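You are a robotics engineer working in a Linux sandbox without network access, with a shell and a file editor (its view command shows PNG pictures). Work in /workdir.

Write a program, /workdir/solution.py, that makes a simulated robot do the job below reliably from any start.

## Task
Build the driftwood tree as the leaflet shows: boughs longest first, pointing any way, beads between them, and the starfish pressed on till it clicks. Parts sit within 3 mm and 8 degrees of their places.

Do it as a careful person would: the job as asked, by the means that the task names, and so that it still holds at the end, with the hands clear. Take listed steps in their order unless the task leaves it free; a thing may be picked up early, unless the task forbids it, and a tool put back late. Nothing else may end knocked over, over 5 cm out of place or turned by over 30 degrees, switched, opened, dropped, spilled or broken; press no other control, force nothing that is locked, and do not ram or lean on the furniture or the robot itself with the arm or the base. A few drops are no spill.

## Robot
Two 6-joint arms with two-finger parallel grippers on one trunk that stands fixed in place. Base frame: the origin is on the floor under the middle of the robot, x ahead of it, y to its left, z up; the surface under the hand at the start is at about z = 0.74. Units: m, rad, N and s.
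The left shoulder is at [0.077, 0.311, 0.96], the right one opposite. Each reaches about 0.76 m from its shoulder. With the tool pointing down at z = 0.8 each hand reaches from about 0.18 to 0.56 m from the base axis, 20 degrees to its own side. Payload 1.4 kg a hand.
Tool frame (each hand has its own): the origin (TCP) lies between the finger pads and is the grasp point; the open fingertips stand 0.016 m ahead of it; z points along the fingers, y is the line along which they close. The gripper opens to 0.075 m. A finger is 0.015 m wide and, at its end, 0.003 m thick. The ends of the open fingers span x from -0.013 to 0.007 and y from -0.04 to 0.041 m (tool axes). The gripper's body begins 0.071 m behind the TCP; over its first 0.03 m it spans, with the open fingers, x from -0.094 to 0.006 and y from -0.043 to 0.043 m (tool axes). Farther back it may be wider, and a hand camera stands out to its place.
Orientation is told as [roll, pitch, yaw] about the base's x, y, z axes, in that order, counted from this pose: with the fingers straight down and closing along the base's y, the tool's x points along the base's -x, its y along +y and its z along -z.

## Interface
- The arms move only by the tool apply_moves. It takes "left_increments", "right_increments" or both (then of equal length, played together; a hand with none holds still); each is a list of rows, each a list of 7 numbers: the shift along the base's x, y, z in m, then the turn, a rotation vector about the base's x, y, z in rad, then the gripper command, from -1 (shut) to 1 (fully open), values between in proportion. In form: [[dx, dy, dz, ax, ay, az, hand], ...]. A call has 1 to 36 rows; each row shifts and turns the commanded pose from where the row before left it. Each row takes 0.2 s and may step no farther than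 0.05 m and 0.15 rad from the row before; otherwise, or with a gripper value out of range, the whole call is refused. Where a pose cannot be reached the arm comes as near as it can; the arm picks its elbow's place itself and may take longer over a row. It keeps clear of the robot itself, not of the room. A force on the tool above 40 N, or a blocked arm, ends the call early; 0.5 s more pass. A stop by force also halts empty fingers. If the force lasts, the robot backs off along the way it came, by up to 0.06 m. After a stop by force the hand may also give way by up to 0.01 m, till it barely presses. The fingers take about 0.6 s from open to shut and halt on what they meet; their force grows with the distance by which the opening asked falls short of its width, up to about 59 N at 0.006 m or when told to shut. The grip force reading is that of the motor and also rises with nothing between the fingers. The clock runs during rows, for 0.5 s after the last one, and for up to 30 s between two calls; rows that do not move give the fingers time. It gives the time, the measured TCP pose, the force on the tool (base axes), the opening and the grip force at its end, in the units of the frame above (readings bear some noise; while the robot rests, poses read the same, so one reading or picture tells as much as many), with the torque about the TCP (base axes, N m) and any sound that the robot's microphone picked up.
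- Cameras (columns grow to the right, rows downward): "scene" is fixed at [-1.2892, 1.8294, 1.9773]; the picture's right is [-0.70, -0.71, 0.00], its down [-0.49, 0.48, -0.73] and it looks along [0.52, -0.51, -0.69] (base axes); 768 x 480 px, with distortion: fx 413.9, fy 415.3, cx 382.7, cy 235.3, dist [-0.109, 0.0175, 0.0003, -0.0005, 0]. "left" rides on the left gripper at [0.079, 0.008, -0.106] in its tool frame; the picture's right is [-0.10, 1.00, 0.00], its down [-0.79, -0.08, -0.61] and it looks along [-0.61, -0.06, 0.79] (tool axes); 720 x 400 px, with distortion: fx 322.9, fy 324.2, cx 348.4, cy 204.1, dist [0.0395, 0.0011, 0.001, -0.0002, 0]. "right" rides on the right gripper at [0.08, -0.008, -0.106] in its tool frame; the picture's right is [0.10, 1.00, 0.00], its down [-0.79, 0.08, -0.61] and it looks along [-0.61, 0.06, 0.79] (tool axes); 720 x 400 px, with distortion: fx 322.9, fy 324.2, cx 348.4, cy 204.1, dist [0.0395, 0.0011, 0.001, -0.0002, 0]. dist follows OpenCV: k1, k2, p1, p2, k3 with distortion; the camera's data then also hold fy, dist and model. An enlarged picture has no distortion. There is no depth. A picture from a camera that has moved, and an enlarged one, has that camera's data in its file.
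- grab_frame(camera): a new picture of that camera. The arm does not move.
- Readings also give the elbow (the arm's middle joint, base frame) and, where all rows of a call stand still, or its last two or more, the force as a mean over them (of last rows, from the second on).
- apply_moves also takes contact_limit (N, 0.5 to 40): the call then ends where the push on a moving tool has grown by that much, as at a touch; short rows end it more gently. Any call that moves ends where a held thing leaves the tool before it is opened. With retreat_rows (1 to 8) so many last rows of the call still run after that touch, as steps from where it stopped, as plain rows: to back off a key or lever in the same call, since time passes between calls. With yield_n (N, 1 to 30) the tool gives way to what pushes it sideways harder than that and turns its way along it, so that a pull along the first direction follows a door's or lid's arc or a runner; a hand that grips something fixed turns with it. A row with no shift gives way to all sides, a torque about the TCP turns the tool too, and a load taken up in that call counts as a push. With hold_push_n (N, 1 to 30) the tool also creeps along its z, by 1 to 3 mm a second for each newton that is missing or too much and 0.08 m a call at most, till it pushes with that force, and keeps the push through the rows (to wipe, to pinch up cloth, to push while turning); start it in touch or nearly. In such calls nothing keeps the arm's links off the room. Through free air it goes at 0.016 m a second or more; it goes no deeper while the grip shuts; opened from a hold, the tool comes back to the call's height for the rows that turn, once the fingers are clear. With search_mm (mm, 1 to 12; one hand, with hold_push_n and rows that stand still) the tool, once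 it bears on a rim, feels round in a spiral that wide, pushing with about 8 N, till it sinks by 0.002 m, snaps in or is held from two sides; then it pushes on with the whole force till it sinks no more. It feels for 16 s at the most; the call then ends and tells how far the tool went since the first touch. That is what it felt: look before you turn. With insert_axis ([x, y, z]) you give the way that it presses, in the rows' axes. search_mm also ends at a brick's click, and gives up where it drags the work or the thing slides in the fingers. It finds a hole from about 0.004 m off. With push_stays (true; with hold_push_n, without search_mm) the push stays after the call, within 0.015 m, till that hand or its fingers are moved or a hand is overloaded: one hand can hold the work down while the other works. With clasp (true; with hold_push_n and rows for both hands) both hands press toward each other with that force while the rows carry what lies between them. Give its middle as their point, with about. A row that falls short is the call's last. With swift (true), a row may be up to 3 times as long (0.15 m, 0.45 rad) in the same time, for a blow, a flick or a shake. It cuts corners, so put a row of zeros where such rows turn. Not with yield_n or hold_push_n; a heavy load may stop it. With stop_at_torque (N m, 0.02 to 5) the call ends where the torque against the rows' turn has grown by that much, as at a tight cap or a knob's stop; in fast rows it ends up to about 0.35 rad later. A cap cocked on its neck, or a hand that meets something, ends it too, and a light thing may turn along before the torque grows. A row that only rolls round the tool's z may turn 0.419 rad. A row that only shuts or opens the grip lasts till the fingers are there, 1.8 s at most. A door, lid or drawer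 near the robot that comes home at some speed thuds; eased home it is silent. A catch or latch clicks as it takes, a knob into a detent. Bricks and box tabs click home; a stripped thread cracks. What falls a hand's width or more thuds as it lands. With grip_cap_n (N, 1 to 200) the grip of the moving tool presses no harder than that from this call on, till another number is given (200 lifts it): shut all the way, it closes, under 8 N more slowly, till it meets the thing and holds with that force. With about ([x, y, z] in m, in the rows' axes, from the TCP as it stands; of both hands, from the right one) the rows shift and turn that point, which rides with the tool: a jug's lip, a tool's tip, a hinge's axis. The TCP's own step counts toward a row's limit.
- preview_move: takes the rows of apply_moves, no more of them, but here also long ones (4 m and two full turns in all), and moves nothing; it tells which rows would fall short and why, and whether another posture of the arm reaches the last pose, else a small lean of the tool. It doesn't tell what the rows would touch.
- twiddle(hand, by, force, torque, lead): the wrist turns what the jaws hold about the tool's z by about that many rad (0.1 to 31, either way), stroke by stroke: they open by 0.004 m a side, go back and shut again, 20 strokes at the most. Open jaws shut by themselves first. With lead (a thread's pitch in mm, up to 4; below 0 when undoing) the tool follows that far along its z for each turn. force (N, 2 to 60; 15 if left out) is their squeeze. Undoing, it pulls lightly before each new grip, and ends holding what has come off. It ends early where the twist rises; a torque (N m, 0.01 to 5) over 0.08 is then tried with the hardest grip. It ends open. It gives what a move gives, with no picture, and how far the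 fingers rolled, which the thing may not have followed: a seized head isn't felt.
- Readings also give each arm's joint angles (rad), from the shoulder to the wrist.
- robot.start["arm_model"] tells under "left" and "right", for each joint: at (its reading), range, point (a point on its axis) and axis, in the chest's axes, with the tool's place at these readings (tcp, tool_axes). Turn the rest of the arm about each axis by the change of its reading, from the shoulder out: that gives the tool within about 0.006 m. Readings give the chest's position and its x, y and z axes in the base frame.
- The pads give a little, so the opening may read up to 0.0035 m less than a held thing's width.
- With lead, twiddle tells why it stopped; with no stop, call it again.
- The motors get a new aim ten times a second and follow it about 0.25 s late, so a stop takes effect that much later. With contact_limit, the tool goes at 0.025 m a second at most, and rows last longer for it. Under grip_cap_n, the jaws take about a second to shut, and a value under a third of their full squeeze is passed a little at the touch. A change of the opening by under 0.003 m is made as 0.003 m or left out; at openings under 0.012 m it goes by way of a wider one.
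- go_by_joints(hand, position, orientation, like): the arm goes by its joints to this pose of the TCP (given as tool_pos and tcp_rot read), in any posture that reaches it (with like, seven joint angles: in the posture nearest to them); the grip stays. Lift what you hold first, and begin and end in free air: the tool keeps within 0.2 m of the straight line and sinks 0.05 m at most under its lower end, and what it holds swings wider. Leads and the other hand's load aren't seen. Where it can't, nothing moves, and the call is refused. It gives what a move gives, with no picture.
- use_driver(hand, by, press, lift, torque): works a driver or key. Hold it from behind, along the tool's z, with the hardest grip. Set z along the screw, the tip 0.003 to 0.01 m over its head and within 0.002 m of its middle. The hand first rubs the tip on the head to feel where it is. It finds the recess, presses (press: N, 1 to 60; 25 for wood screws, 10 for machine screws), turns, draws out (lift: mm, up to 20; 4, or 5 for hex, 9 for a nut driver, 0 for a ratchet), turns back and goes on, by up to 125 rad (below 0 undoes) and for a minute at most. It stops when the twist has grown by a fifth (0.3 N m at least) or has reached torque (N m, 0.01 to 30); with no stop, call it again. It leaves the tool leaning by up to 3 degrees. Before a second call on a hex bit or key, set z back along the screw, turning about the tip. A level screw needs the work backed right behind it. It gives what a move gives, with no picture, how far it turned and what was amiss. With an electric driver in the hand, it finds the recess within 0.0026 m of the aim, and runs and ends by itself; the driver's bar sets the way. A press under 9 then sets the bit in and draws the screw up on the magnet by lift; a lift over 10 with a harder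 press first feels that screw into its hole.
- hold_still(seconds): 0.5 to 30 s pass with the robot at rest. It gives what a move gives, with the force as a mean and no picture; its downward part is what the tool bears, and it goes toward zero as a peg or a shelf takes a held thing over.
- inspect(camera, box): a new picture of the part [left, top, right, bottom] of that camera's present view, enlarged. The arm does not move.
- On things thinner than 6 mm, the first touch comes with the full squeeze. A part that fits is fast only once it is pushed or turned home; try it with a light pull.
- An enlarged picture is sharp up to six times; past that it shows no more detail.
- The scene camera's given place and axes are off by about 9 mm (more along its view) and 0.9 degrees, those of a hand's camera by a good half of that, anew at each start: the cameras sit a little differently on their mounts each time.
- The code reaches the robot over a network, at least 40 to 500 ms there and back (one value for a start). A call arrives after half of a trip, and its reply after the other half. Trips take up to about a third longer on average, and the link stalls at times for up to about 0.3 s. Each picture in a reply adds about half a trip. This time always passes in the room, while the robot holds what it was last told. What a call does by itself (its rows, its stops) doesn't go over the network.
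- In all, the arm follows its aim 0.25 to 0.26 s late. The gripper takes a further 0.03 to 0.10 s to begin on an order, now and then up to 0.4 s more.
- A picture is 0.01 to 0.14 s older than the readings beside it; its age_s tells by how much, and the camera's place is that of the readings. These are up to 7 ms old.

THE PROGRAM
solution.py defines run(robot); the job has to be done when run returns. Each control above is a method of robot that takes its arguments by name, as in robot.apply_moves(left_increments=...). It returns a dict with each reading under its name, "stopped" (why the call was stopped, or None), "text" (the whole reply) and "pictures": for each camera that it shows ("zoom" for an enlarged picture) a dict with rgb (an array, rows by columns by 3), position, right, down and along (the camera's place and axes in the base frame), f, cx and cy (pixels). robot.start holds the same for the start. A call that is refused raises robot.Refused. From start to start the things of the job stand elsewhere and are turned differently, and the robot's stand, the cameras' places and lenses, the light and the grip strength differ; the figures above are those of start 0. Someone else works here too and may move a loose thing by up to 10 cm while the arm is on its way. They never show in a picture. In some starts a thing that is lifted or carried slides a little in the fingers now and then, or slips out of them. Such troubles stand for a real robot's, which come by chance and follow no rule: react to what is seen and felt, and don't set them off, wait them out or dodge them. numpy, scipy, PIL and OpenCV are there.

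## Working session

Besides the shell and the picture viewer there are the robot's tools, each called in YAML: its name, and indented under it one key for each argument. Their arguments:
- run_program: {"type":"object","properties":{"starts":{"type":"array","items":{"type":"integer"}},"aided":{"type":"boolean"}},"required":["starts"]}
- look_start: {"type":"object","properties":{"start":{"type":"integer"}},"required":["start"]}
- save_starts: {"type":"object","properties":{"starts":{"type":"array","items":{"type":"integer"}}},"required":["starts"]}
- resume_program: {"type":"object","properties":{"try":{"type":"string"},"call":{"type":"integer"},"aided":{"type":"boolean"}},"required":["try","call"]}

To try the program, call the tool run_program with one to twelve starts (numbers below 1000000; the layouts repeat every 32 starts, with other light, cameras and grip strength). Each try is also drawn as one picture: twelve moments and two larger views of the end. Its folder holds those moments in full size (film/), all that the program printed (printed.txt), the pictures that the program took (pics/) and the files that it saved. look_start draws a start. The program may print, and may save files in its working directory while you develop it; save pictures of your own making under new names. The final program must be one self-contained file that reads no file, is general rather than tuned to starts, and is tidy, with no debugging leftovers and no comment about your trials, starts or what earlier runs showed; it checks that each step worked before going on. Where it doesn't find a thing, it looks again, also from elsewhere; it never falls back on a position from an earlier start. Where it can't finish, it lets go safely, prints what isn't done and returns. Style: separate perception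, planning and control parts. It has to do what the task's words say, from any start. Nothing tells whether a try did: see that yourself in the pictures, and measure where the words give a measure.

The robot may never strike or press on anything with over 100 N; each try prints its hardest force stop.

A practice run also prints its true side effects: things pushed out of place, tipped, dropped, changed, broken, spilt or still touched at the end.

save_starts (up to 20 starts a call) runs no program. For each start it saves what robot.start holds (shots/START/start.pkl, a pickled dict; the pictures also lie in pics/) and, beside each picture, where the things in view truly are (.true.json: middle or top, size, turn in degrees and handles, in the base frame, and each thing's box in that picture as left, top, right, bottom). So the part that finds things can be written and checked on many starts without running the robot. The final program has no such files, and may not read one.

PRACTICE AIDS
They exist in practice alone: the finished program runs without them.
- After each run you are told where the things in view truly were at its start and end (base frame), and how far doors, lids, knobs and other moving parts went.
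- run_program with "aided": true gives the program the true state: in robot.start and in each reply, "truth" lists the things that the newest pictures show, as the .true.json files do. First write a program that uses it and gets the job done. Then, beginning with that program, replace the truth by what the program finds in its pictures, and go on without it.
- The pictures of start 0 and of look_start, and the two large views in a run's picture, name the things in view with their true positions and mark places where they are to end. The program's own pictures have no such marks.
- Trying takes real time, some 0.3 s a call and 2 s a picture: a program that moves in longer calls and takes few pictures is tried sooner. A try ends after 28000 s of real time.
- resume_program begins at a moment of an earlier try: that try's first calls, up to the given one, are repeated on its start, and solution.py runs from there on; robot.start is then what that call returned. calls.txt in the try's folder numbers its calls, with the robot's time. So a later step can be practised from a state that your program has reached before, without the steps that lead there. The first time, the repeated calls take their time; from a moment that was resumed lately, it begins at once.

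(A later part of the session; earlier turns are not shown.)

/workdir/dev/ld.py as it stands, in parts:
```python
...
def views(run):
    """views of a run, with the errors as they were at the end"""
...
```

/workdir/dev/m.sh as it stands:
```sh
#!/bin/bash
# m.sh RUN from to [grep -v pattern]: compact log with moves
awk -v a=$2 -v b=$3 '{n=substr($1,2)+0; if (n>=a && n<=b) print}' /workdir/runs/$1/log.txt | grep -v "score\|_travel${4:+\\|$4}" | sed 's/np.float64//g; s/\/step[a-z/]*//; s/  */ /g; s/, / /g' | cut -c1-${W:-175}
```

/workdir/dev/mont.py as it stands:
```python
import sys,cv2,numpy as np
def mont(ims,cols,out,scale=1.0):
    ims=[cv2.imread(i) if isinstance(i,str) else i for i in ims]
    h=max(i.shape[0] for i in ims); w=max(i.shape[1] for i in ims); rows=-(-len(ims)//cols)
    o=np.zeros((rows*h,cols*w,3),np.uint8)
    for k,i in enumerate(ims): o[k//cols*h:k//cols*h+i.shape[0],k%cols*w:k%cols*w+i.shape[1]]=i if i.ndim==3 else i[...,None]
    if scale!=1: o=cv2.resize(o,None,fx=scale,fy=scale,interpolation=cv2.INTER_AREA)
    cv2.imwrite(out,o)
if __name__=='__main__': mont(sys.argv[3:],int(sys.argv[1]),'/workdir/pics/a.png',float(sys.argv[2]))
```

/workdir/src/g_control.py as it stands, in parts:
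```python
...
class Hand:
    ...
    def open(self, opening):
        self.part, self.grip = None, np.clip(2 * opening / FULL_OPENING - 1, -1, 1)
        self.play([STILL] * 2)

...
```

run_program:
  starts: [43,75,78,83,80,41,42,34]
  aided: true

```text
start 43: the program ran to its end; ended at 1717 s after 576 calls; force stops 0; side effects: none; picture: runs/045_start43/film.png
truly, at the start (base frame, m): driftwood bough middle [0.418, -0.136, 0.755], turned 2.0 degrees; teal glass bead middle [0.41, 0.355, 0.754], turned -92.0 degrees; driftwood bough middle [0.42, 0.528, 0.755], turned -4.0 degrees; teal glass bead middle [0.343, -0.079, 0.754], turned -90.0 degrees; driftwood bough middle [0.443, 0.412, 0.755], turned -1.0 degrees; teal glass bead middle [0.328, 0.473, 0.754], turned -92.0 degrees; driftwood bough middle [0.454, -0.021, 0.755], turned 2.0 degrees; green glass bead middle [0.352, -0.032, 0.754], turned -69.0 degrees; driftwood bough middle [0.463, -0.079, 0.755], turned -2.0 degrees; green glass bead middle [0.322, 0.416, 0.754], turned -92.0 degrees; driftwood bough middle [0.473, 0.469, 0.755], turned -1.0 degrees; white glass bead middle [0.383, 0.472, 0.754], turned -92.0 degrees; driftwood bough middle [0.48, 0.037, 0.755], turned 2.0 degrees; white glass bead middle [0.345, 0.357, 0.754], turned -92.0 degrees; driftwood bough middle [0.486, 0.352, 0.755], turned -4.0 degrees; starfish topper middle [0.378, 0.073, 0.753], turned -161.0 degrees
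truly, at the end (base frame, m): driftwood bough middle [0.409, 0.195, 0.777], turned -15.0 degrees; teal glass bead middle [0.408, 0.194, 0.816], turned -120.0 degrees; driftwood bough middle [0.408, 0.195, 0.803], turned -17.0 degrees; teal glass bead middle [0.408, 0.195, 0.79], turned -53.0 degrees; driftwood bough middle [0.409, 0.195, 0.829], turned -19.0 degrees; teal glass bead middle [0.408, 0.195, 0.841], turned -142.0 degrees; driftwood bough middle [0.409, 0.195, 0.854], turned -20.0 degrees; green glass bead middle [0.409, 0.196, 0.867], turned -39.0 degrees; driftwood bough middle [0.409, 0.196, 0.88], turned -16.0 degrees; green glass bead middle [0.408, 0.195, 0.893], turned -148.0 degrees; driftwood bough middle [0.408, 0.195, 0.906], turned -15.0 degrees; white glass bead middle [0.407, 0.195, 0.945], turned -128.0 degrees; driftwood bough middle [0.408, 0.195, 0.932], turned -14.0 degrees; white glass bead middle [0.408, 0.195, 0.919], turned -121.0 degrees; driftwood bough middle [0.408, 0.195, 0.958], turned -16.0 degrees; starfish topper middle [0.408, 0.194, 1.003], turned 68.0 degrees
With 15 parts on the rod: the fingers have no good grip on the star.
With 15 parts on the rod: the fingers have no good grip on the star.
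The tree is built, and the starfish has clicked home.

start 75: the program ran to its end; ended at 1591 s after 558 calls; force stops 0; side effects: none; picture: runs/045_start75/film.png
truly, at the start (base frame, m): driftwood bough middle [0.418, -0.136, 0.755], turned 2.0 degrees; teal glass bead middle [0.41, 0.355, 0.754], turned -92.0 degrees; driftwood bough middle [0.42, 0.528, 0.755], turned -4.0 degrees; teal glass bead middle [0.343, -0.079, 0.754], turned -90.0 degrees; driftwood bough middle [0.443, 0.412, 0.755], turned -1.0 degrees; teal glass bead middle [0.328, 0.473, 0.754], turned -92.0 degrees; driftwood bough middle [0.454, -0.021, 0.755], turned 2.0 degrees; green glass bead middle [0.352, -0.032, 0.754], turned -69.0 degrees; driftwood bough middle [0.463, -0.079, 0.755], turned -2.0 degrees; green glass bead middle [0.322, 0.416, 0.754], turned -92.0 degrees; driftwood bough middle [0.473, 0.469, 0.755], turned -1.0 degrees; white glass bead middle [0.383, 0.472, 0.754], turned -92.0 degrees; driftwood bough middle [0.48, 0.037, 0.755], turned 2.0 degrees; white glass bead middle [0.345, 0.357, 0.754], turned -92.0 degrees; driftwood bough middle [0.486, 0.352, 0.755], turned -4.0 degrees; starfish topper middle [0.378, 0.073, 0.753], turned -161.0 degrees
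truly, at the end (base frame, m): driftwood bough middle [0.409, 0.195, 0.777], turned -15.0 degrees; teal glass bead middle [0.408, 0.195, 0.841], turned -119.0 degrees; driftwood bough middle [0.408, 0.194, 0.803], turned -17.0 degrees; teal glass bead middle [0.408, 0.194, 0.79], turned -52.0 degrees; driftwood bough middle [0.409, 0.195, 0.829], turned -18.0 degrees; teal glass bead middle [0.409, 0.195, 0.816], turned -143.0 degrees; driftwood bough middle [0.409, 0.195, 0.854], turned -20.0 degrees; green glass bead middle [0.409, 0.195, 0.867], turned -39.0 degrees; driftwood bough middle [0.408, 0.195, 0.88], turned -16.0 degrees; green glass bead middle [0.408, 0.195, 0.893], turned -148.0 degrees; driftwood bough middle [0.408, 0.194, 0.906], turned -16.0 degrees; white glass bead middle [0.408, 0.195, 0.945], turned -135.0 degrees; driftwood bough middle [0.408, 0.196, 0.932], turned -15.0 degrees; white glass bead middle [0.408, 0.195, 0.919], turned -122.0 degrees; driftwood bough middle [0.407, 0.195, 0.958], turned -14.0 degrees; starfish topper middle [0.408, 0.194, 1.003], turned 82.0 degrees
The tree is built, and the starfish has clicked home.

start 78: the program ran to its end; ended at 1667 s after 575 calls; force stops 0; side effects: none; picture: runs/045_start78/film.png
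truly, at the start (base frame, m): driftwood bough middle [0.425, -0.135, 0.755], turned -4.0 degrees; teal glass bead middle [0.407, 0.375, 0.754], turned -83.0 degrees; driftwood bough middle [0.392, 0.548, 0.755], turned 5.0 degrees; teal glass bead middle [0.356, -0.07, 0.754], turned -96.0 degrees; driftwood bough middle [0.432, 0.436, 0.755], turned 8.0 degrees; teal glass bead middle [0.309, 0.48, 0.754], turned -83.0 degrees; driftwood bough middle [0.473, -0.024, 0.755], turned -4.0 degrees; green glass bead middle [0.352, -0.011, 0.754], turned -96.0 degrees; driftwood bough middle [0.476, -0.082, 0.755], turned -8.0 degrees; green glass bead middle [0.312, 0.422, 0.754], turned -83.0 degrees; driftwood bough middle [0.453, 0.497, 0.755], turned 8.0 degrees; white glass bead middle [0.364, 0.486, 0.754], turned -83.0 degrees; driftwood bough middle [0.505, 0.031, 0.755], turned -4.0 degrees; white glass bead middle [0.353, 0.384, 0.754], turned 106.0 degrees; driftwood bough middle [0.483, 0.383, 0.755], turned 5.0 degrees; starfish topper middle [0.327, 0.051, 0.755], turned -135.0 degrees
truly, at the end (base frame, m): driftwood bough middle [0.409, 0.195, 0.777], turned -15.0 degrees; teal glass bead middle [0.408, 0.194, 0.841], turned -113.0 degrees; driftwood bough middle [0.408, 0.194, 0.803], turned -16.0 degrees; teal glass bead middle [0.409, 0.195, 0.79], turned -60.0 degrees; driftwood bough middle [0.409, 0.195, 0.829], turned -18.0 degrees; teal glass bead middle [0.408, 0.195, 0.816], turned -147.0 degrees; driftwood bough middle [0.408, 0.194, 0.854], turned -21.0 degrees; green glass bead middle [0.408, 0.194, 0.867], turned -66.0 degrees; driftwood bough middle [0.408, 0.196, 0.88], turned -16.0 degrees; green glass bead middle [0.408, 0.194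, 0.893], turned -163.0 degrees; driftwood bough middle [0.408, 0.194, 0.906], turned -16.0 degrees; white glass bead middle [0.408, 0.194, 0.945], turned -130.0 degrees; driftwood bough middle [0.408, 0.195, 0.932], turned -17.0 degrees; white glass bead middle [0.408, 0.195, 0.919], turned 73.0 degrees; driftwood bough middle [0.407, 0.195, 0.958], turned -16.0 degrees; starfish topper middle [0.409, 0.195, 1.003], turned -174.0 degrees
The tree is built, and the starfish has clicked home.

start 83: the program ran to its end; ended at 1731 s after 634 calls; force stops 0; side effects: none; picture: runs/045_start83/film.png
truly, at the start (base frame, m): driftwood bough middle [0.519, -0.242, 0.755], turned 2.0 degrees; teal glass bead middle [0.512, 0.252, 0.754], turned 116.0 degrees; driftwood bough middle [0.497, 0.412, 0.755], turned 0.0 degrees; teal glass bead middle [0.443, -0.185, 0.754], turned -90.0 degrees; driftwood bough middle [0.528, 0.297, 0.755], turned 3.0 degrees; teal glass bead middle [0.409, 0.351, 0.754], turned -88.0 degrees; driftwood bough middle [0.554, -0.127, 0.755], turned 2.0 degrees; green glass bead middle [0.433, -0.127, 0.754], turned -90.0 degrees; driftwood bough middle [0.563, -0.184, 0.755], turned -2.0 degrees; green glass bead middle [0.407, 0.292, 0.754], turned -88.0 degrees; driftwood bough middle [0.554, 0.356, 0.755], turned 3.0 degrees; white glass bead middle [0.464, 0.353, 0.754], turned -88.0 degrees; driftwood bough middle [0.58, -0.069, 0.755], turned 2.0 degrees; white glass bead middle [0.433, 0.235, 0.754], turned -88.0 degrees; driftwood bough middle [0.575, 0.241, 0.755], turned 0.0 degrees; starfish topper middle [0.474, -0.035, 0.754], turned -30.0 degrees
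truly, at the end (base frame, m): driftwood bough middle [0.508, 0.096, 0.777], turned 44.0 degrees; teal glass bead middle [0.508, 0.094, 0.816], turned 86.0 degrees; driftwood bough middle [0.508, 0.095, 0.803], turned -24.0 degrees; teal glass bead middle [0.508, 0.095, 0.841], turned -62.0 degrees; driftwood bough middle [0.508, 0.096, 0.829], turned -26.0 degrees; teal glass bead middle [0.509, 0.095, 0.79], turned -122.0 degrees; driftwood bough middle [0.509, 0.094, 0.854], turned 39.0 degrees; green glass bead middle [0.508, 0.095, 0.893], turned -64.0 degrees; driftwood bough middle [0.508, 0.096, 0.88], turned 41.0 degrees; green glass bead middle [0.509, 0.095, 0.867], turned -111.0 degrees; driftwood bough middle [0.508, 0.095, 0.906], turned -25.0 degrees; white glass bead middle [0.508, 0.095, 0.945], turned -122.0 degrees; driftwood bough middle [0.509, 0.095, 0.932], turned -22.0 degrees; driftwood bough middle [0.508, 0.094, 0.958], turned -24.0 degrees; starfish topper middle [0.508, 0.094, 1.003], turned 66.0 degrees; left driftwood board middle [0.5, 0.324, 0.744], turned -88.0 degrees
The tree is built, and the starfish has clicked home.

start 80: the program ran to its end; ended at 1810 s after 627 calls; force stops 0; side effects: none; picture: runs/045_start80/film.png
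truly, at the start (base frame, m): driftwood bough middle [0.53, -0.199, 0.755], turned 3.0 degrees; teal glass bead middle [0.51, 0.318, 0.754], turned -95.0 degrees; driftwood bough middle [0.53, 0.491, 0.755], turned -7.0 degrees; teal glass bead middle [0.47, -0.147, 0.754], turned -120.0 degrees; driftwood bough middle [0.547, 0.373, 0.755], turned -4.0 degrees; teal glass bead middle [0.436, 0.441, 0.754], turned -95.0 degrees; driftwood bough middle [0.565, -0.083, 0.755], turned 3.0 degrees; green glass bead middle [0.444, -0.084, 0.754], turned -89.0 degrees; driftwood bough middle [0.575, -0.141, 0.755], turned -1.0 degrees; green glass bead middle [0.427, 0.384, 0.754], turned -95.0 degrees; driftwood bough middle [0.58, 0.429, 0.755], turned -4.0 degrees; white glass bead middle [0.49, 0.436, 0.754], turned -95.0 degrees; driftwood bough middle [0.59, -0.025, 0.755], turned 3.0 degrees; white glass bead middle [0.446, 0.324, 0.754], turned -95.0 degrees; driftwood bough middle [0.595, 0.297, 0.755], turned 98.0 degrees; starfish topper middle [0.399, -0.036, 0.752], turned 50.0 degrees
truly, at the end (base frame, m): driftwood bough middle [0.507, 0.145, 0.777], turned 47.0 degrees; teal glass bead middle [0.508, 0.145, 0.816], turned -117.0 degrees; driftwood bough middle [0.508, 0.145, 0.803], turned -19.0 degrees; driftwood bough middle [0.508, 0.145, 0.829], turned -22.0 degrees; teal glass bead middle [0.509, 0.145, 0.79], turned -132.0 degrees; driftwood bough middle [0.509, 0.145, 0.854], turned -23.0 degrees; green glass bead middle [0.509, 0.145, 0.893], turned -63.0 degrees; driftwood bough middle [0.508, 0.145, 0.88], turned 159.0 degrees; green glass bead middle [0.508, 0.145, 0.867], turned -132.0 degrees; driftwood bough middle [0.508, 0.145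, 0.906], turned -18.0 degrees; white glass bead middle [0.508, 0.145, 0.945], turned -131.0 degrees; driftwood bough middle [0.508, 0.145, 0.932], turned -16.0 degrees; white glass bead middle [0.508, 0.144, 0.919], turned -120.0 degrees; driftwood bough middle [0.509, 0.145, 0.958], turned 161.0 degrees; starfish topper middle [0.508, 0.144, 1.003], turned 66.0 degrees; left driftwood board middle [0.523, 0.404, 0.744], turned -95.0 degrees
With 14 parts on the rod: the bough does not lie as it seemed.
With 15 parts on the rod: the fingers have no good grip on the star.
The tree is built, and the starfish has clicked home.

start 41: the program ran to its end; ended at 1628 s after 591 calls; force stops 0; side effects: none; picture: runs/045_start41/film.png
truly, at the start (base frame, m): driftwood bough middle [0.484, -0.138, 0.755], turned 6.0 degrees; teal glass bead middle [0.434, 0.362, 0.754], turned -98.0 degrees; driftwood bough middle [0.463, 0.533, 0.755], turned -10.0 degrees; teal glass bead middle [0.405, -0.072, 0.754], turned 3.0 degrees; driftwood bough middle [0.473, 0.415, 0.755], turned -7.0 degrees; teal glass bead middle [0.366, 0.489, 0.754], turned -98.0 degrees; driftwood bough middle [0.512, -0.021, 0.755], turned 6.0 degrees; green glass bead middle [0.391, -0.029, 0.754], turned -86.0 degrees; driftwood bough middle [0.525, -0.077, 0.755], turned 2.0 degrees; green glass bead middle [0.354, 0.432, 0.754], turned -98.0 degrees; driftwood bough middle [0.509, 0.468, 0.755], turned -7.0 degrees; white glass bead middle [0.42, 0.481, 0.754], turned -98.0 degrees; driftwood bough middle [0.534, 0.039, 0.755], turned 6.0 degrees; white glass bead middle [0.36, 0.367, 0.754], turned -136.0 degrees; driftwood bough middle [0.507, 0.332, 0.755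], turned -169.0 degrees; starfish topper middle [0.331, 0.064, 0.748], turned -52.0 degrees
truly, at the end (base frame, m): driftwood bough middle [0.458, 0.196, 0.777], turned -12.0 degrees; teal glass bead middle [0.458, 0.195, 0.79], turned -127.0 degrees; driftwood bough middle [0.458, 0.194, 0.803], turned -14.0 degrees; teal glass bead middle [0.459, 0.195, 0.816], turned 36.0 degrees; driftwood bough middle [0.459, 0.195, 0.829], turned -16.0 degrees; teal glass bead middle [0.458, 0.194, 0.841], turned -144.0 degrees; driftwood bough middle [0.458, 0.195, 0.854], turned -17.0 degrees; green glass bead middle [0.458, 0.196, 0.893], turned -56.0 degrees; driftwood bough middle [0.458, 0.196, 0.88], turned -9.0 degrees; green glass bead middle [0.458, 0.194, 0.867], turned -133.0 degrees; driftwood bough middle [0.458, 0.195, 0.906], turned -15.0 degrees; white glass bead middle [0.458, 0.195, 0.945], turned -138.0 degrees; driftwood bough middle [0.458, 0.195, 0.932], turned -13.0 degrees; white glass bead middle [0.458, 0.195, 0.919], turned -163.0 degrees; driftwood bough middle [0.458, 0.195, 0.958], turned 166.0 degrees; starfish topper middle [0.458, 0.194, 1.003], turned 84.0 degrees
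With 15 parts on the rod: the star has slipped out of the left hand.
The tree is built, and the starfish has clicked home.

start 42: the program ran to its end; ended at 1577 s after 572 calls; force stops 0; side effects: none; picture: runs/045_start42/film.png
truly, at the start (base frame, m): driftwood bough middle [0.531, -0.202, 0.755], turned 4.0 degrees; teal glass bead middle [0.514, 0.305, 0.754], turned -89.0 degrees; driftwood bough middle [0.517, 0.479, 0.755], turned -1.0 degrees; teal glass bead middle [0.454, -0.147, 0.754], turned -88.0 degrees; driftwood bough middle [0.545, 0.364, 0.755], turned 2.0 degrees; teal glass bead middle [0.427, 0.42, 0.754], turned -89.0 degrees; driftwood bough middle [0.563, -0.085, 0.755], turned 4.0 degrees; green glass bead middle [0.442, -0.089, 0.754], turned -88.0 degrees; driftwood bough middle [0.574, -0.142, 0.755], turned 0.0 degrees; green glass bead middle [0.424, 0.362, 0.754], turned -89.0 degrees; driftwood bough middle [0.572, 0.422, 0.755], turned 2.0 degrees; white glass bead middle [0.482, 0.421, 0.754], turned -89.0 degrees; driftwood bough middle [0.587, -0.026, 0.755], turned 4.0 degrees; white glass bead middle [0.449, 0.305, 0.754], turned -89.0 degrees; driftwood bough middle [0.591, 0.306, 0.755], turned -1.0 degrees; starfish topper middle [0.431, -0.029, 0.756], turned 25.0 degrees
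truly, at the end (base frame, m): driftwood bough middle [0.507, 0.145, 0.777], turned 45.0 degrees; driftwood bough middle [0.508, 0.145, 0.803], turned -18.0 degrees; driftwood bough middle [0.508, 0.145, 0.829], turned -20.0 degrees; teal glass bead middle [0.508, 0.145, 0.79], turned -130.0 degrees; driftwood bough middle [0.508, 0.145, 0.854], turned -21.0 degrees; driftwood bough middle [0.508, 0.146, 0.88], turned -17.0 degrees; driftwood bough middle [0.508, 0.145, 0.906], turned -18.0 degrees; white glass bead middle [0.508, 0.145, 0.945], turned -127.0 degrees; driftwood bough middle [0.508, 0.145, 0.932], turned -16.0 degrees; white glass bead middle [0.509, 0.145, 0.919], turned -108.0 degrees; driftwood bough middle [0.508, 0.144, 0.958], turned -19.0 degrees; starfish topper middle [0.509, 0.145, 1.003], turned 141.0 degrees; left driftwood board middle [0.518, 0.392, 0.744], turned -89.0 degrees; stone tree stand middle [0.508, 0.145, 0.862], turned -90.0 degrees
The tree is built, and the starfish has clicked home.

start 34: the program ran to its end; ended at 1854 s after 685 calls; force stops 0; side effects: none; picture: runs/045_start34/film.png
truly, at the start (base frame, m): driftwood bough middle [0.505, -0.323, 0.755], turned -9.0 degrees; teal glass bead middle [0.523, 0.151, 0.754], turned -84.0 degrees; driftwood bough middle [0.51, 0.324, 0.755], turned 4.0 degrees; teal glass bead middle [0.442, -0.252, 0.754], turned -101.0 degrees; driftwood bough middle [0.549, 0.212, 0.755], turned 7.0 degrees; teal glass bead middle [0.426, 0.258, 0.754], turned -84.0 degrees; driftwood bough middle [0.562, -0.217, 0.755], turned -9.0 degrees; green glass bead middle [0.444, -0.193, 0.754], turned -101.0 degrees; driftwood bough middle [0.56,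 -0.275, 0.755], turned -13.0 degrees; green glass bead middle [0.428, 0.2, 0.754], turned -84.0 degrees; driftwood bough middle [0.571, 0.272, 0.755], turned 7.0 degrees; white glass bead middle [0.481, 0.263, 0.754], turned -84.0 degrees; driftwood bough middle [0.599, -0.165, 0.755], turned -9.0 degrees; white glass bead middle [0.458, 0.144, 0.754], turned -84.0 degrees; driftwood bough middle [0.599, 0.158, 0.755], turned 4.0 degrees; starfish topper middle [0.433, -0.137, 0.756], turned -172.0 degrees
truly, at the end (base frame, m): driftwood bough middle [0.507, -0.004, 0.777], turned 36.0 degrees; teal glass bead middle [0.508, -0.005, 0.841], turned -102.0 degrees; driftwood bough middle [0.507, -0.005, 0.803], turned -33.0 degrees; teal glass bead middle [0.509, -0.005, 0.79], turned -80.0 degrees; driftwood bough middle [0.508, -0.006, 0.829], turned -35.0 degrees; teal glass bead middle [0.509, -0.005, 0.816], turned -105.0 degrees; driftwood bough middle [0.508, -0.005, 0.854], turned 30.0 degrees; green glass bead middle [0.507, -0.005, 0.867], turned -125.0 degrees; driftwood bough middle [0.507, -0.005, 0.88], turned 35.0 degrees; green glass bead middle [0.509, -0.005, 0.893], turned -102.0 degrees; driftwood bough middle [0.508, -0.006, 0.906], turned -33.0 degrees; white glass bead middle [0.508, -0.005, 0.945], turned -113.0 degrees; driftwood bough middle [0.508, -0.005, 0.932], turned 36.0 degrees; white glass bead middle [0.508, -0.004, 0.919], turned -99.0 degrees; driftwood bough middle [0.508, -0.005, 0.958], turned -32.0 degrees; starfish topper middle [0.508, -0.004, 1.003], turned -56.0 degrees
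With 15 parts on the rod: the right arm was stopped on its way.
With 15 parts on the rod: the star has slipped out of the right hand.
The tree is built, and the starfish has clicked home.
```

```bash
cd /workdir
for s in 34 41; do echo == $s; n=$(grep -m1 "plan 15" runs/045_start$s/log.txt | sed 's/^\[\([0-9]*\)\].*/\1/'); grep -n "SETBACK\|plan 15\|stopped\|leant\|heard" runs/045_start$s/log.txt | awk -F'[][]' -v n=$n '$2>=n' | sed 's/the force on the tool changed.*//' | cut -c1-330; done; grep -c leant runs/045*/log.txt
```

```text
== 34
804:[501] plan 15 star 0.030 [ 0.4421 -0.1311  0.754 ] right False [ 0.0062  0.     -0.0299]
828:[522] plan 15 star 0.030 [ 0.3594 -0.0706  0.7471] right False [ 0.0094  0.     -0.0293]
854:[545] plan 15 star 0.030 [ 0.3573 -0.0722  0.7468] right False [ 0.0096  0.     -0.0294]
871:[560]  mv r 9 lay_down/carry_out d [ -2.6  -1.  -20.6] p [0.3282, -0.0757, 0.7614] F [-0.2, -0.1, 0.6] w 0.0426 10.9 stopped in row 9 (right hand): 
880:[568] plan 15 star 0.030 [ 0.3581 -0.0716  0.7472] right False [ 0.0093  0.     -0.0293]
906:[591] plan 15 star 0.030 [ 0.358  -0.0709  0.7471] right False [ 0.0097  0.     -0.0294]
932:[614] plan 15 star 0.030 [ 0.3571 -0.0718  0.7473] right True [ 0.0091  0.     -0.0293]
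946:[626]  mv r 36 _travel/reach/go d [124.9  64.8 238.9] p [0.3615, -0.0433, 0.8516] F [0.1, 0.3, -0.1] w 0.0109 0.1 stopped in row 10 (right hand): the held thing left the tool; the commanded pose is now the measured one
947:[626] SETBACK the right arm was stopped on its way
949:[627] SETBACK the star has slipped out of the right hand
962:[639] plan 15 star 0.030 [ 0.3576 -0.1488  0.7445] right True [ 0.0079  0.     -0.028 ]
1037:[680]  mv r 21 _bear_down/press/press_star/step d [ 4.1  3.2 33.8] p [0.5277, 0.0066, 1.025] F [1.4, 0.2, 0.3] w 0.0256 0.0 heard: snap
== 41
842:[527] plan 15 star 0.030 [0.3349 0.0637 0.7476] left True [ 0.0096  0.     -0.028 ]
855:[538]  mv l 14 take/carry_out d [ 0.4  0.5 60. ] p [0.3464, 0.0727, 0.8054] F [1.6, -2.3, -1.4] w 0.0248 0.1 stopped in row 10 (left hand): the held thing left the tool; the commanded pose is now the measured one
857:[539] SETBACK the star has slipped out of the left hand
868:[549] plan 15 star 0.030 [0.3362 0.0624 0.7469] left True [ 0.0078  0.     -0.028 ]
930:[587]  mv l 21 _bear_down/press/press_star/step d [ 4.7 -1.5 27.7] p [0.4743, 0.1923, 1.0297] F [0.6, -1.1, -0.4] w 0.0263 0.1 heard: snap
runs/045_start34/log.txt:0
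runs/045_start41/log.txt:0
runs/045_start42/log.txt:0
runs/045_start43/log.txt:0
runs/045_start75/log.txt:0
runs/045_start78/log.txt:0
runs/045_start80/log.txt:0
runs/045_start83/log.txt:0
```

```bash
cd /workdir && for s in 43 80; do echo == $s; grep "SETBACK\|plan 1[45]\|plan . star\|close_on" runs/045_start$s/log.txt | tail -14 | cut -c1-170; done
```

```text
== 43
[418]  mv l 2 close_on/take/carry_out/step d [0. 0. 0.] p [0.4744, 0.0265, 0.7735] F [-0.5, 0.5, 1.0] w 0.023 57.1
[442]  mv l 2 close_on/take/carry_out/step d [0. 0. 0.] p [0.3793, 0.4753, 0.7678] F [0.3, 0.4, 0.5] w 0.022 16.1
[461] plan 14 bough 0.067 [0.4803 0.3452 0.762 ] left True [-0.0088 -0.      0.0042]
[469]  mv l 2 close_on/take/carry_out/step d [0. 0. 0.] p [0.4814, 0.354, 0.767] F [0.2, 0.2, 0.2] w 0.023 56.7
[483] plan 15 star 0.030 [0.3697 0.0712 0.7536] left False [ 0.0137 -0.0129  0.0055]
[491]  mv l 2 close_on/take/carry_out/step d [0. 0. 0.] p [0.3679, 0.0726, 0.7718] F [-0.6, -0.7, 6.7] w 0.0177 13.5
[492] SETBACK the fingers have no good grip on the star
[499] plan 15 star 0.030 [0.374  0.0739 0.7521] left False [ 0.0072  0.     -0.027 ]
[509]  mv l 2 close_on/take/carry_out/step d [0. 0. 0.] p [0.3913, 0.0502, 0.7712] F [-0.1, 0.4, -0.2] w 0.042 13.1
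[522] plan 15 star 0.030 [0.2508 0.1895 0.7492] left True [ 0.008  0.    -0.028]
[532]  mv l 2 close_on/take/carry_out/step d [0. 0. 0.] p [0.2555, 0.2121, 0.7634] F [-1.7, -2.0, 6.7] w 0.023 14.2
[533] SETBACK the fingers have no good grip on the star
[540] plan 15 star 0.030 [0.2371 0.1817 0.7486] left True [ 0.007  0.    -0.028]
[551]  mv l 2 close_on/take/carry_out/step d [0. 0. 0.] p [0.2514, 0.2033, 0.7616] F [0.2, -1.0, 1.2] w 0.0425 10.0
== 80
[425]  mv l 2 close_on/take/carry_out/step d [0. 0. 0.] p [0.4433, 0.3274, 0.7733] F [0.0, 0.1, 1.7] w 0.0231 16.7
[453]  mv l 2 close_on/take/carry_out/step d [0. 0. 0.] p [0.5666, -0.0359, 0.7744] F [1.4, -1.5, 1.8] w 0.0216 58.1
[487]  mv l 2 close_on/take/carry_out/step d [0. 0. 0.] p [0.4887, 0.4451, 0.7743] F [-1.5, 0.3, 2.4] w 0.0219 16.4
[502] plan 14 bough 0.067 [0.5823 0.2997 0.762 ] left True [-0.0074 -0.      0.0045]
[507] SETBACK the bough does not lie as it seemed
[507] plan 14 bough 0.067 [0.5873 0.3011 0.762 ] left False [-0.0074 -0.0035  0.0079]
[518]  mv l 2 close_on/take/carry_out/step d [0. 0. 0.] p [0.5942, 0.3045, 0.7759] F [-0.1, 0.3, 3.8] w 0.0234 58.1
[531] plan 14 bough 0.067 [0.3428 0.0789 0.754 ] left True [-0.0074 -0.      0.0045]
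[539]  mv l 2 close_on/take/carry_out/step d [0. 0. 0.] p [0.3459, 0.0607, 0.7629] F [0.1, 0.9, 1.6] w 0.0228 58.1
[560] plan 15 star 0.030 [ 0.3881 -0.034   0.7536] left False [ 0.0064 -0.007   0.0048]
[572]  mv l 2 close_on/take/carry_out/step d [0. 0. 0.] p [0.4061, -0.0582, 0.7705] F [1.6, -0.5, 2.2] w 0.0165 0.7 stopped in row 1 (left hand): the held thing left the 
[573] SETBACK the fingers have no good grip on the star
[581] plan 15 star 0.030 [ 0.3854 -0.0273  0.7533] left True [ 0.011  0.    -0.028]
[592]  mv l 2 close_on/take/carry_out/step d [0. 0. 0.] p [0.374, -0.0239, 0.7627] F [-0.3, -0.4, 2.7] w 0.0426 14.1
```

```bash
cd /workdir && W=200 dev/m.sh 045_start34 501 568 | grep -v " pic " | head -60; cat > dev/t57.py <<'E'
exec(open('/workdir/dev/ld.py').read())
V=views('045_start34')
for v in V:
    if v.call>500:
        for t in v.truth or []:
            if 'star' in t['name']: print(v.call,v.who[:2],t['centre'],t['yaw'],t['tilt'])
E
python3 dev/t57.py | awk 'NR%3==1' | head -30
```

```text
[501] plan 15 star 0.030 [ 0.4421 -0.1311 0.754 ] right False [ 0.0062 0. -0.0299]
[502] mv r 2 open/take/carry_out d [0. 0. 0.] p [0.4104 -0.1593 0.8255] F [1.1 -0.2 -0.1] w 0.0618 0.0
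[504] refit 0.65 miss 3.5
[506] refit 0.67 miss 1.3
[507] mv r 12 arrive/take d [ -3.4 14.1 -38.2] p [0.4363 -0.1589 0.7893] F [0.5 -0.2 -0.2] w 0.0618 0.1
[508] mv r 9 arrive/take d [ 0.9 0.9 -24. ] p [0.4363 -0.158 0.7658] F [-0.5 -0.2 1.8] w 0.0618 0.1
[509] mv r 2 close_on/take/carry_out d [0. 0. 0.] p [0.4379 -0.1578 0.7649] F [0.8 0.1 1.2] w 0.0421 14.6
[510] mv r 14 take/carry_out d [ 0.4 -0.4 59.7] p [0.4328 -0.1605 0.8183] F [0.5 -0.4 -1.0] w 0.0421 14.8
[513] mv r 13 arrive/lay_down d [ -2.7 -2.3 -50.4] p [0.3276 -0.0735 0.7733] F [0.1 0.3 0.5] w 0.0421 14.5
[514] mv r 8 lay_down/carry_out d [ -0.5 0.3 -17.6] p [0.328 -0.0733 0.7571] F [0.1 -0.8 1.9] w 0.0421 14.8
[515] mv r 2 open/lay_down/carry_out d [0. 0. 0.] p [0.329 -0.0674 0.7579] F [-0.7 0.9 3.4] w 0.0619 0.1
[516] mv r 14 lay_down/carry_out d [-14.6 -0.3 59.9] p [0.3113 -0.0747 0.8111] F [-0.1 -0.9 -0.1] w 0.0621 0.1
[522] plan 15 star 0.030 [ 0.3594 -0.0706 0.7471] right False [ 0.0094 0. -0.0293]
[523] mv r 2 open/take/carry_out d [0. 0. 0.] p [0.3382 -0.1045 0.8171] F [0.1 0.8 -0.5] w 0.0621 0.0
[525] refit 0.62 miss 0.2
[527] refit 0.63 miss 1.2
[528] mv r 12 arrive/take d [ 13.9 -2.7 -38.2] p [0.3266 -0.0753 0.7836] F [-0.2 0.6 0.7] w 0.0621 0.1
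[529] mv r 4 arrive/take d [ 2.3 1.5 -0. ] p [0.3296 -0.0735 0.7829] F [-0.6 -0.2 0.3] w 0.0621 0.1
[530] mv r 9 arrive/take d [ -0.8 -0.1 -21.8] p [0.3307 -0.0725 0.7633] F [0.3 -0.2 2.5] w 0.0621 0.1
[531] mv r 4 arrive/take d [-1.9 -1.1 -2.2] p [0.3304 -0.0724 0.7633] F [-0.2 -0.6 3.1] w 0.0621 0.0
[532] mv r 4 arrive/take d [-1.6 -1.2 -2.3] p [0.3307 -0.0727 0.7632] F [1.1 0.8 4.4] w 0.0619 0.0
[533] mv r 2 close_on/take/carry_out d [0. 0. 0.] p [0.3287 -0.0751 0.7612] F [-0.1 -0.5 3.4] w 0.0426 9.7
[534] mv r 14 take/carry_out d [ 0.4 -0.4 59.8] p [0.3251 -0.0761 0.8141] F [1.2 1.1 -0.8] w 0.0426 9.8
[536] mv r 12 arrive/lay_down d [ 0.3 0.7 -44.3] p [0.3295 -0.0745 0.7805] F [-0.2 -0.2 0.3] w 0.0426 10.0
[537] mv r 9 lay_down/carry_out d [ -2.2 -0.9 -21. ] p [0.3262 -0.0757 0.7613] F [-0.1 0.3 1.0] w 0.0426 9.1
[538] mv r 2 open/lay_down/carry_out d [0. 0. 0.] p [0.3274 -0.0704 0.7636] F [-0.7 1.0 2.4] w 0.0614 0.1
[539] mv r 14 lay_down/carry_out d [-14.6 -0.3 59.9] p [0.31 -0.0751 0.8155] F [0.1 0.0 -0.6] w 0.0614 0.1
[545] plan 15 star 0.030 [ 0.3573 -0.0722 0.7468] right False [ 0.0096 0. -0.0294]
[546] mv r 2 open/take/carry_out d [0. 0. 0.] p [0.3364 -0.1046 0.8195] F [0.2 -0.1 -0.6] w 0.0614 0.0
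[548] refit 0.62 miss 0.3
[550] refit 0.62 miss 0.9
[551] mv r 11 arrive/take d [ 14. -0.6 -37.8] p [0.3248 -0.0761 0.784] F [0.6 -0.4 -0.3] w 0.0614 0.1
[552] mv r 4 arrive/take d [ 1.9 0.7 -0. ] p [0.3275 -0.0754 0.7832] F [-1.1 0.7 0.4] w 0.0614 0.0
[553] mv r 9 arrive/take d [ -0.9 0.1 -22.1] p [0.3288 -0.0739 0.7635] F [-0.1 -0.4 0.9] w 0.0614 0.1
[554] mv r 4 arrive/take d [-2.2 -1.4 -2.4] p [0.3285 -0.0736 0.7635] F [0.2 0.4 2.6] w 0.0614 0.1
[555] mv r 4 arrive/take d [-1.9 -1.7 -2.4] p [0.3285 -0.0739 0.7633] F [0.0 0.8 4.7] w 0.0614 0.1
[556] mv r 2 close_on/take/carry_out d [0. 0. 0.] p [0.3269 -0.0762 0.7613] F [0.3 0.8 3.0] w 0.0426 11.1
[557] mv r 14 take/carry_out d [ 0.4 -0.4 59.8] p [0.3213 -0.0789 0.8134] F [0.7 -0.6 -0.6] w 0.0426 10.6
[559] mv r 12 arrive/lay_down d [ -0.6 -0.4 -46.1] p [0.3304 -0.0745 0.7801] F [-0.2 -0.7 -0.3] w 0.0426 10.8
[560] mv r 9 lay_down/carry_out d [ -2.6 -1. -20.6] p [0.3282 -0.0757 0.7614] F [-0.2 -0.1 0.6] w 0.0426 10.9 stopped in row 9 (right hand): the force on the tool changed by as much as was asked; the 
[561] mv r 2 open/lay_down/carry_out d [0. 0. 0.] p [0.3291 -0.0724 0.7639] F [-0.7 1.1 1.2] w 0.0624 0.0
[562] mv r 14 lay_down/carry_out d [-14.6 -0.3 59.9] p [0.3123 -0.0759 0.8187] F [-0.5 -0.7 -0.3] w 0.0626 0.1
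[568] plan 15 star 0.030 [ 0.3581 -0.0716 0.7472] right False [ 0.0093 0. -0.0293]
501 ['look_at', 'look_down_on'] [0.435, -0.134, 0.756] -175.0 104
518 ['look_at', 'look_down_on'] [0.352, -0.072, 0.748] 91.0 104
525 ['look_at', 'look_down_on'] [0.352, -0.072, 0.748] 91.0 104
543 ['look_at', 'look_down_on'] [0.349, -0.073, 0.748] 92.0 104
550 ['take', 'carry_out'] [0.349, -0.073, 0.748] 92.0 104
568 ['look_at', 'look_down_on'] [0.35, -0.073, 0.748] 91.0 104
587 ['look_at', 'look_down_on'] [0.35, -0.072, 0.748] 91.0 104
594 ['look_at', 'look_down_on'] [0.35, -0.072, 0.748] 91.0 104
612 ['look_at', 'look_down_on'] [0.349, -0.073, 0.748] 91.0 104
619 ['take', 'carry_out'] [0.349, -0.073, 0.748] 91.0 104
635 ['look_at', 'look_down_on'] [0.351, -0.149, 0.75] -55.0 99
642 ['look_at', 'look_down_on'] [0.351, -0.149, 0.75] -55.0 99
656 ['_gauge', 'gauge'] [0.504, -0.008, 1.036] -57.0 7
661 ['_gauge', 'gauge'] [0.506, -0.005, 1.029] -57.0 1
666 ['_gauge', 'gauge'] [0.506, -0.004, 1.034] -57.0 3
```

```bash
cd /workdir && cat src/b_wstar.py
```

```text
STAR_SHOWN = 0.48  # the least score of a fit that is to be trusted
STAR_GLIMPSED = 0.41  # and of one that is worth a closer look
STAR_FARTHEST = 0.62  # beyond this lies the leaflet with its drawings


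def star_outline(count):
    """Points along the star's ten edges and on its tips, in the plane (y, z), with their outward normals."""
    points, normals = [], []
    for angle in np.arange(5) * 72 * DEG:
        out, across = np.array([np.sin(angle), np.cos(angle)]), np.array([np.cos(angle), -np.sin(angle)])
        for sense in (1, -1):
            notch = STAR_NOTCH * (out * np.cos(36 * DEG) + sense * across * np.sin(36 * DEG))
            end = out * (STAR_RADIUS - 0.003) + sense * across * STAR_TIP_WIDTH / 2
            along = unit(end - notch)
            points += [notch + (end - notch) * share for share in (np.arange(count) + 0.7) / count]
            normals += [sense * np.array([along[1], -along[0]])] * count
        points.append(out * STAR_RADIUS)
        normals.append(out)
    return np.array(points), np.array(normals)


def star_hints(view, centre, half):
    """Places and turns at which the edges in this view run like those of a lying star, the likeliest first."""
    sheet = Sheet.flat(view, np.array([*centre[:2], BOARD_Z + 0.006]), half, 0.001)
    tones = blurred(sheet.tones, 1.0)
    doubled = sum((along + 1j * across) ** 2 for along, across in map(np.gradient, (tones.mean(2), tones[..., 0] - tones[..., 2])))
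    doubled = (doubled / (abs(doubled) + 0.012 ** 2) * sheet.well_seen(0.003))
    facing = [cv2.dilate(blurred((doubled * np.exp(-2j * angle)).real.clip(0).astype(np.float32) ** 3, 1.0), np.ones((4, 4)))[::2, ::2]
              for angle in np.arange(20) * 9 * DEG]
    points, normals = (values[:, 0] + 1j * values[:, 1] for values in star_outline(3))
    scores = []
    for spin in np.exp(1j * np.arange(8) * 9 * DEG):
        scores.append(np.mean([np.roll(facing[round(np.angle(normal) / (9 * DEG)) % 20], (-round(point.real / 0.002), -round(point.imag / 0.002)), (0, 1))
                               for point, normal in zip(points * spin, normals * spin)], 0))
    best = blurred(np.max(scores, 0), 0.7)
    best -= 0.6 * cv2.blur(np.mean(facing, 0), (30, 30))
    found = np.argwhere((best == ndimage.maximum_filter(best, 21)) & (best > 0.2))
    hints = [(best[i, j], sheet.place(2 * i, 2 * j), np.pi / 2 + 9 * DEG * np.argmax([score[i, j] for score in scores])) for i, j in found]
    return sorted(hints, key=lambda hint: -hint[0])


def lying_star(place, heading, dip=8 * DEG):
    """The pose of a star that lies with its top pointing along `heading`."""
    top = level(heading) * np.cos(dip) - UP * np.sin(dip)
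    across = level(heading - np.pi / 2)
    return Pose(place, np.column_stack([np.cross(across, top), across, top]))


class StarFit:
    """Judges poses of the starfish by how well its edges fall on edges in some views."""

    def __init__(self, views):
        self.views = views
        self.images = [np.dstack([blurred(view.tones(), 0.6), ~view.covered(view.own_hand())]).astype(np.float32) for view in views]
        points, normals = star_outline(5)
        bare = (abs(points[:, 0]) > SOCKET_RADIUS + 0.002) | (points[:, 1] > -0.008)
        self.points, self.normals = np.insert(points[bare], 0, 0, 1), np.insert(normals[bare], 0, 0, 1)

    def _edges(self, eye):
        """The edges seen from `eye`, all in the star's frame: points, the normals across them, and weights."""
        far, near = np.outer(STAR_EDGES, [1, 0, 0])[::1 if eye[0] > 0 else -1]
        wall = self.normals @ unit(eye) > 0.15
        toward = unit(eye * [1, 1, 0])
        aside = np.cross(UP, toward)
        flanks = [(sense * aside * SOCKET_RADIUS + UP * z, sense * aside) for sense in (1, -1)
                  for z in np.linspace(SOCKET_MOUTH + 0.002, SOCKET_SHOULDER - 0.006, 5)]
        ring = [toward * np.cos(angle) + aside * np.sin(angle) for angle in np.arange(-5, 6) * 15 * DEG]
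        if eye[2] < SOCKET_MOUTH - 0.1 * np.linalg.norm(eye):
            mouth = [(-ray * (SOCKET_RADIUS - 0.0007) + UP * SOCKET_MOUTH, -ray - UP) for ray in ring]
            mouth += [(sense * ray * ROD_RADIUS + UP * SOCKET_MOUTH, ray) for ray in ring[1::2] for sense in (1, -1)]
        else:
            mouth = [(ray * (SOCKET_RADIUS - 0.0007) + UP * SOCKET_MOUTH, ray - UP) for ray in ring]
        socket = np.array(flanks + mouth)
        points = np.vstack([self.points + near, (self.points + far)[wall], socket[:, 0]])
        normals = np.vstack([self.normals, self.normals[wall], unit(socket[:, 1])])
        return points, normals, np.r_[np.where(wall, 0.6, 1), np.full(wall.sum(), 0.6), np.ones(len(socket))]

    def scores(self, pose, changes, spread):
        """For each change (a shift, then a turn) of `pose`: the share of the edges that show within `spread`."""
        axes = Rotation.from_rotvec(changes[:, 3:]).as_matrix() @ pose.R
        total, weight = 0.0, 0.0
        for view, image in zip(self.views, self.images):
            points, normals, weights = self._edges(pose.local(view.camera.p))
            sides = np.vstack([points - normals * spread, points + normals * spread])
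            pixels = view.project(sides @ axes.transpose(0, 2, 1) + (pose.p + changes[:, None, :3])).astype(np.float32)
            inner, outer = np.split(cv2.remap(image, pixels, None, cv2.INTER_LINEAR), 2, axis=1)
            step, seen = (inner - outer)[..., :3], np.minimum(inner[..., 3], outer[..., 3]) > 0.99
            contrast = np.hypot(step.mean(2), step[..., 0] - step[..., 2])
            total = total + np.where(seen, contrast / (contrast + 0.12), 0.3) @ weights
            weight += weights.sum()
        return total / weight

    def refine(self, pose, shift, angle, spreads):
        """The best pose about `shift` and `angle` from this one, by ever closer random trials, and its score."""
        random, covariance = np.random.default_rng(0), np.diag(np.repeat([shift, angle], 3) ** 2)
        for spread in spreads:
            changes = random.multivariate_normal(np.zeros(6), covariance, 250)
            best = changes[np.argsort(-self.scores(pose, changes, spread))[:25]]
            mean = best.mean(0)
            pose, covariance = Pose(pose.p + mean[:3], turn(mean[3:]) @ pose.R), 0.3 * covariance + 0.7 * best.T @ best / len(best)
        return pose, self.scores(pose, np.zeros((1, 6)), 0.0008)[0]

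    def settle(self, pose):
        return self.refine(pose, 0.002, 5 * DEG, np.geomspace(0.0015, 0.0005, 14))

    def near(self, guess):
        return self.settle(self.refine(guess, 0.003, 7 * DEG, np.geomspace(0.0025, 0.001, 10))[0])

    def from_hint(self, place, heading):
        """Tries the socket in each of the five notches."""
        first = [self.refine(lying_star(place, heading + k * 72 * DEG), 0.003, 10 * DEG, np.geomspace(0.0025, 0.001, 10))
                 for k in range(5)]
        pose = max(first, key=lambda fit: fit[1])[0]
        turned = [Pose(pose.p, pose.R @ turn([k * 72 * DEG, 0, 0])) for k in range(5)]
        return max(map(self.settle, turned), key=lambda fit: fit[1])


def find_star(views, least, centre=WORK_MIDDLE, half=WORK_HALF):
    """The pose of the starfish where it lies, or None."""
    hints = sorted((hint for view in views for hint in star_hints(view, centre, half)[:2]), key=lambda hint: -hint[0])
    tried, best = [], None
    for score, place, heading in hints:
        if score > 0.27 and place[0] < STAR_FARTHEST and len(tried) < 3 and all(np.linalg.norm(place - other) > 0.02 for other in tried):
            tried.append(place)
            clear = [view for view in views if Sheet.flat(view, place, (0.04, 0.04), 0.005).seen.mean() > 0.85]
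            pose, fit = StarFit(sorted(clear, key=lambda view: view.grain(place))[:3]).from_hint(place, heading) if clear else (None, 0)
            if fit > STAR_SHOWN:
                return pose
            if fit > least:
                best, least = pose, fit
    return best


def find_upright_star(view, guess):
    """The pose of the starfish on the rod, sought near the pose `guess`; or None."""
    fit = StarFit([view])
    pose, score = max((fit.near(Pose(guess.p, turn(UP * swing * DEG) @ guess.R)) for swing in (0, -30, 30)), key=lambda result: result[1])
    'L' in globals() and L('  upright %.2f' % score, (pose.p - guess.p) * 1e3, pose.R[2, 2], bearing(pose.R[:, 0]) / DEG)  # DEV
    if score < STAR_SHOWN or pose.R[2, 2] < np.cos(15 * DEG):
        return None
    return Pose(view.on_plane(view.project(pose.p), guess.p, unit((pose.p - view.camera.p) * [1, 1, 0])), turn(UP * bearing(pose.R[:, 0])))
```

```bash
cd /workdir && for s in 43 75 78 80 83; do echo == $s; grep "   star\|plan [0-9]* star" runs/045_start$s/log.txt | cut -c1-130; done; for r in runs/03[67]_start* runs/04[35]_start*; do echo -n "$(basename $r):$(grep -c 'plan [0-9]* star' $r/log.txt)/$(grep SETBACK $r/log.txt | wc -l) "; done; echo; cat runs/04[35]_start*/log.txt | grep SETBACK | sed 's/^\[[0-9]*\] SETBACK//' | cut -c1-60 | sort | uniq -c | sort -rn
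```

```text
== 43
[64]    star [0.3705 0.0705 0.7511] 85 floor 0.7480 0 0.030 []
[483] plan 15 star 0.030 [0.3697 0.0712 0.7536] left False [ 0.0137 -0.0129  0.0055]
[499] plan 15 star 0.030 [0.374  0.0739 0.7521] left False [ 0.0072  0.     -0.027 ]
[522] plan 15 star 0.030 [0.2508 0.1895 0.7492] left True [ 0.008  0.    -0.028]
[540] plan 15 star 0.030 [0.2371 0.1817 0.7486] left True [ 0.007  0.    -0.028]
== 75
[64]    star [0.3702 0.0703 0.7526] 74 floor 0.7480 0 0.030 []
[253] plan 6 star 0.030 [0.3702 0.0722 0.754 ] left False [ 0.0093  0.     -0.028 ]
[517] plan 15 star 0.030 [0.2446 0.0545 0.7493] left True [ 0.007  0.    -0.028]
== 78
[64]    star [0.3215 0.0471 0.756 ] 134 floor 0.7480 0 0.030 []
[530] plan 15 star 0.030 [0.321  0.0499 0.7566] right True [ 0.007  0.    -0.028]
== 80
[66]    star [ 0.3868 -0.0353  0.7555] -135 floor 0.7400 0 0.030 []
[560] plan 15 star 0.030 [ 0.3881 -0.034   0.7536] left False [ 0.0064 -0.007   0.0048]
[581] plan 15 star 0.030 [ 0.3854 -0.0273  0.7533] left True [ 0.011  0.    -0.028]
== 83
[66]    star [ 0.4577 -0.0416  0.7588] 94 floor 0.7480 0 0.030 []
[335] plan 8 star 0.030 [ 0.4606 -0.0407  0.7554] left False [ 0.0147  0.     -0.026 ]
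[585] plan 15 star 0.030 [ 0.3488 -0.0512  0.7487] left True [ 0.007  0.    -0.028]
036_start33:2/6 036_start36:2/1 036_start38:1/1 036_start40:1/5 036_start43:3/11 036_start48:1/6 036_start67:2/11 036_start74:1/11 037_start37:6/5 037_start39:2/1 037_start43:0/11 037_start44:2/0 037_start45:2/10 037_start46:2/1 037_start67:5/11 037_start74:1/0 043_start37:1/0 043_start43:10/9 043_start45:1/0 043_start47:1/1 043_start49:1/0 043_start50:1/0 043_start67:1/1 045_start34:7/2 045_start41:2/1 045_start42:1/0 045_start43:4/2 045_start75:2/0 045_start78:1/0 045_start80:2/2 045_start83:2/0 
      4  the fingers have no good grip on the star
      3  the left hand was stopped: stopped in row 9 (left hand): th
      3  the left hand was stopped: stopped in row 7 (left hand): th
      1  the teal is not where it was
      1  the star has slipped out of the right hand
      1  the star has slipped out of the left hand
      1  the right arm was stopped on its way
      1  the left hand was stopped: stopped in row 4 (left hand): th
      1  the green is not where it was
      1  the bough is not where it was
      1  the bough does not lie as it seemed
```

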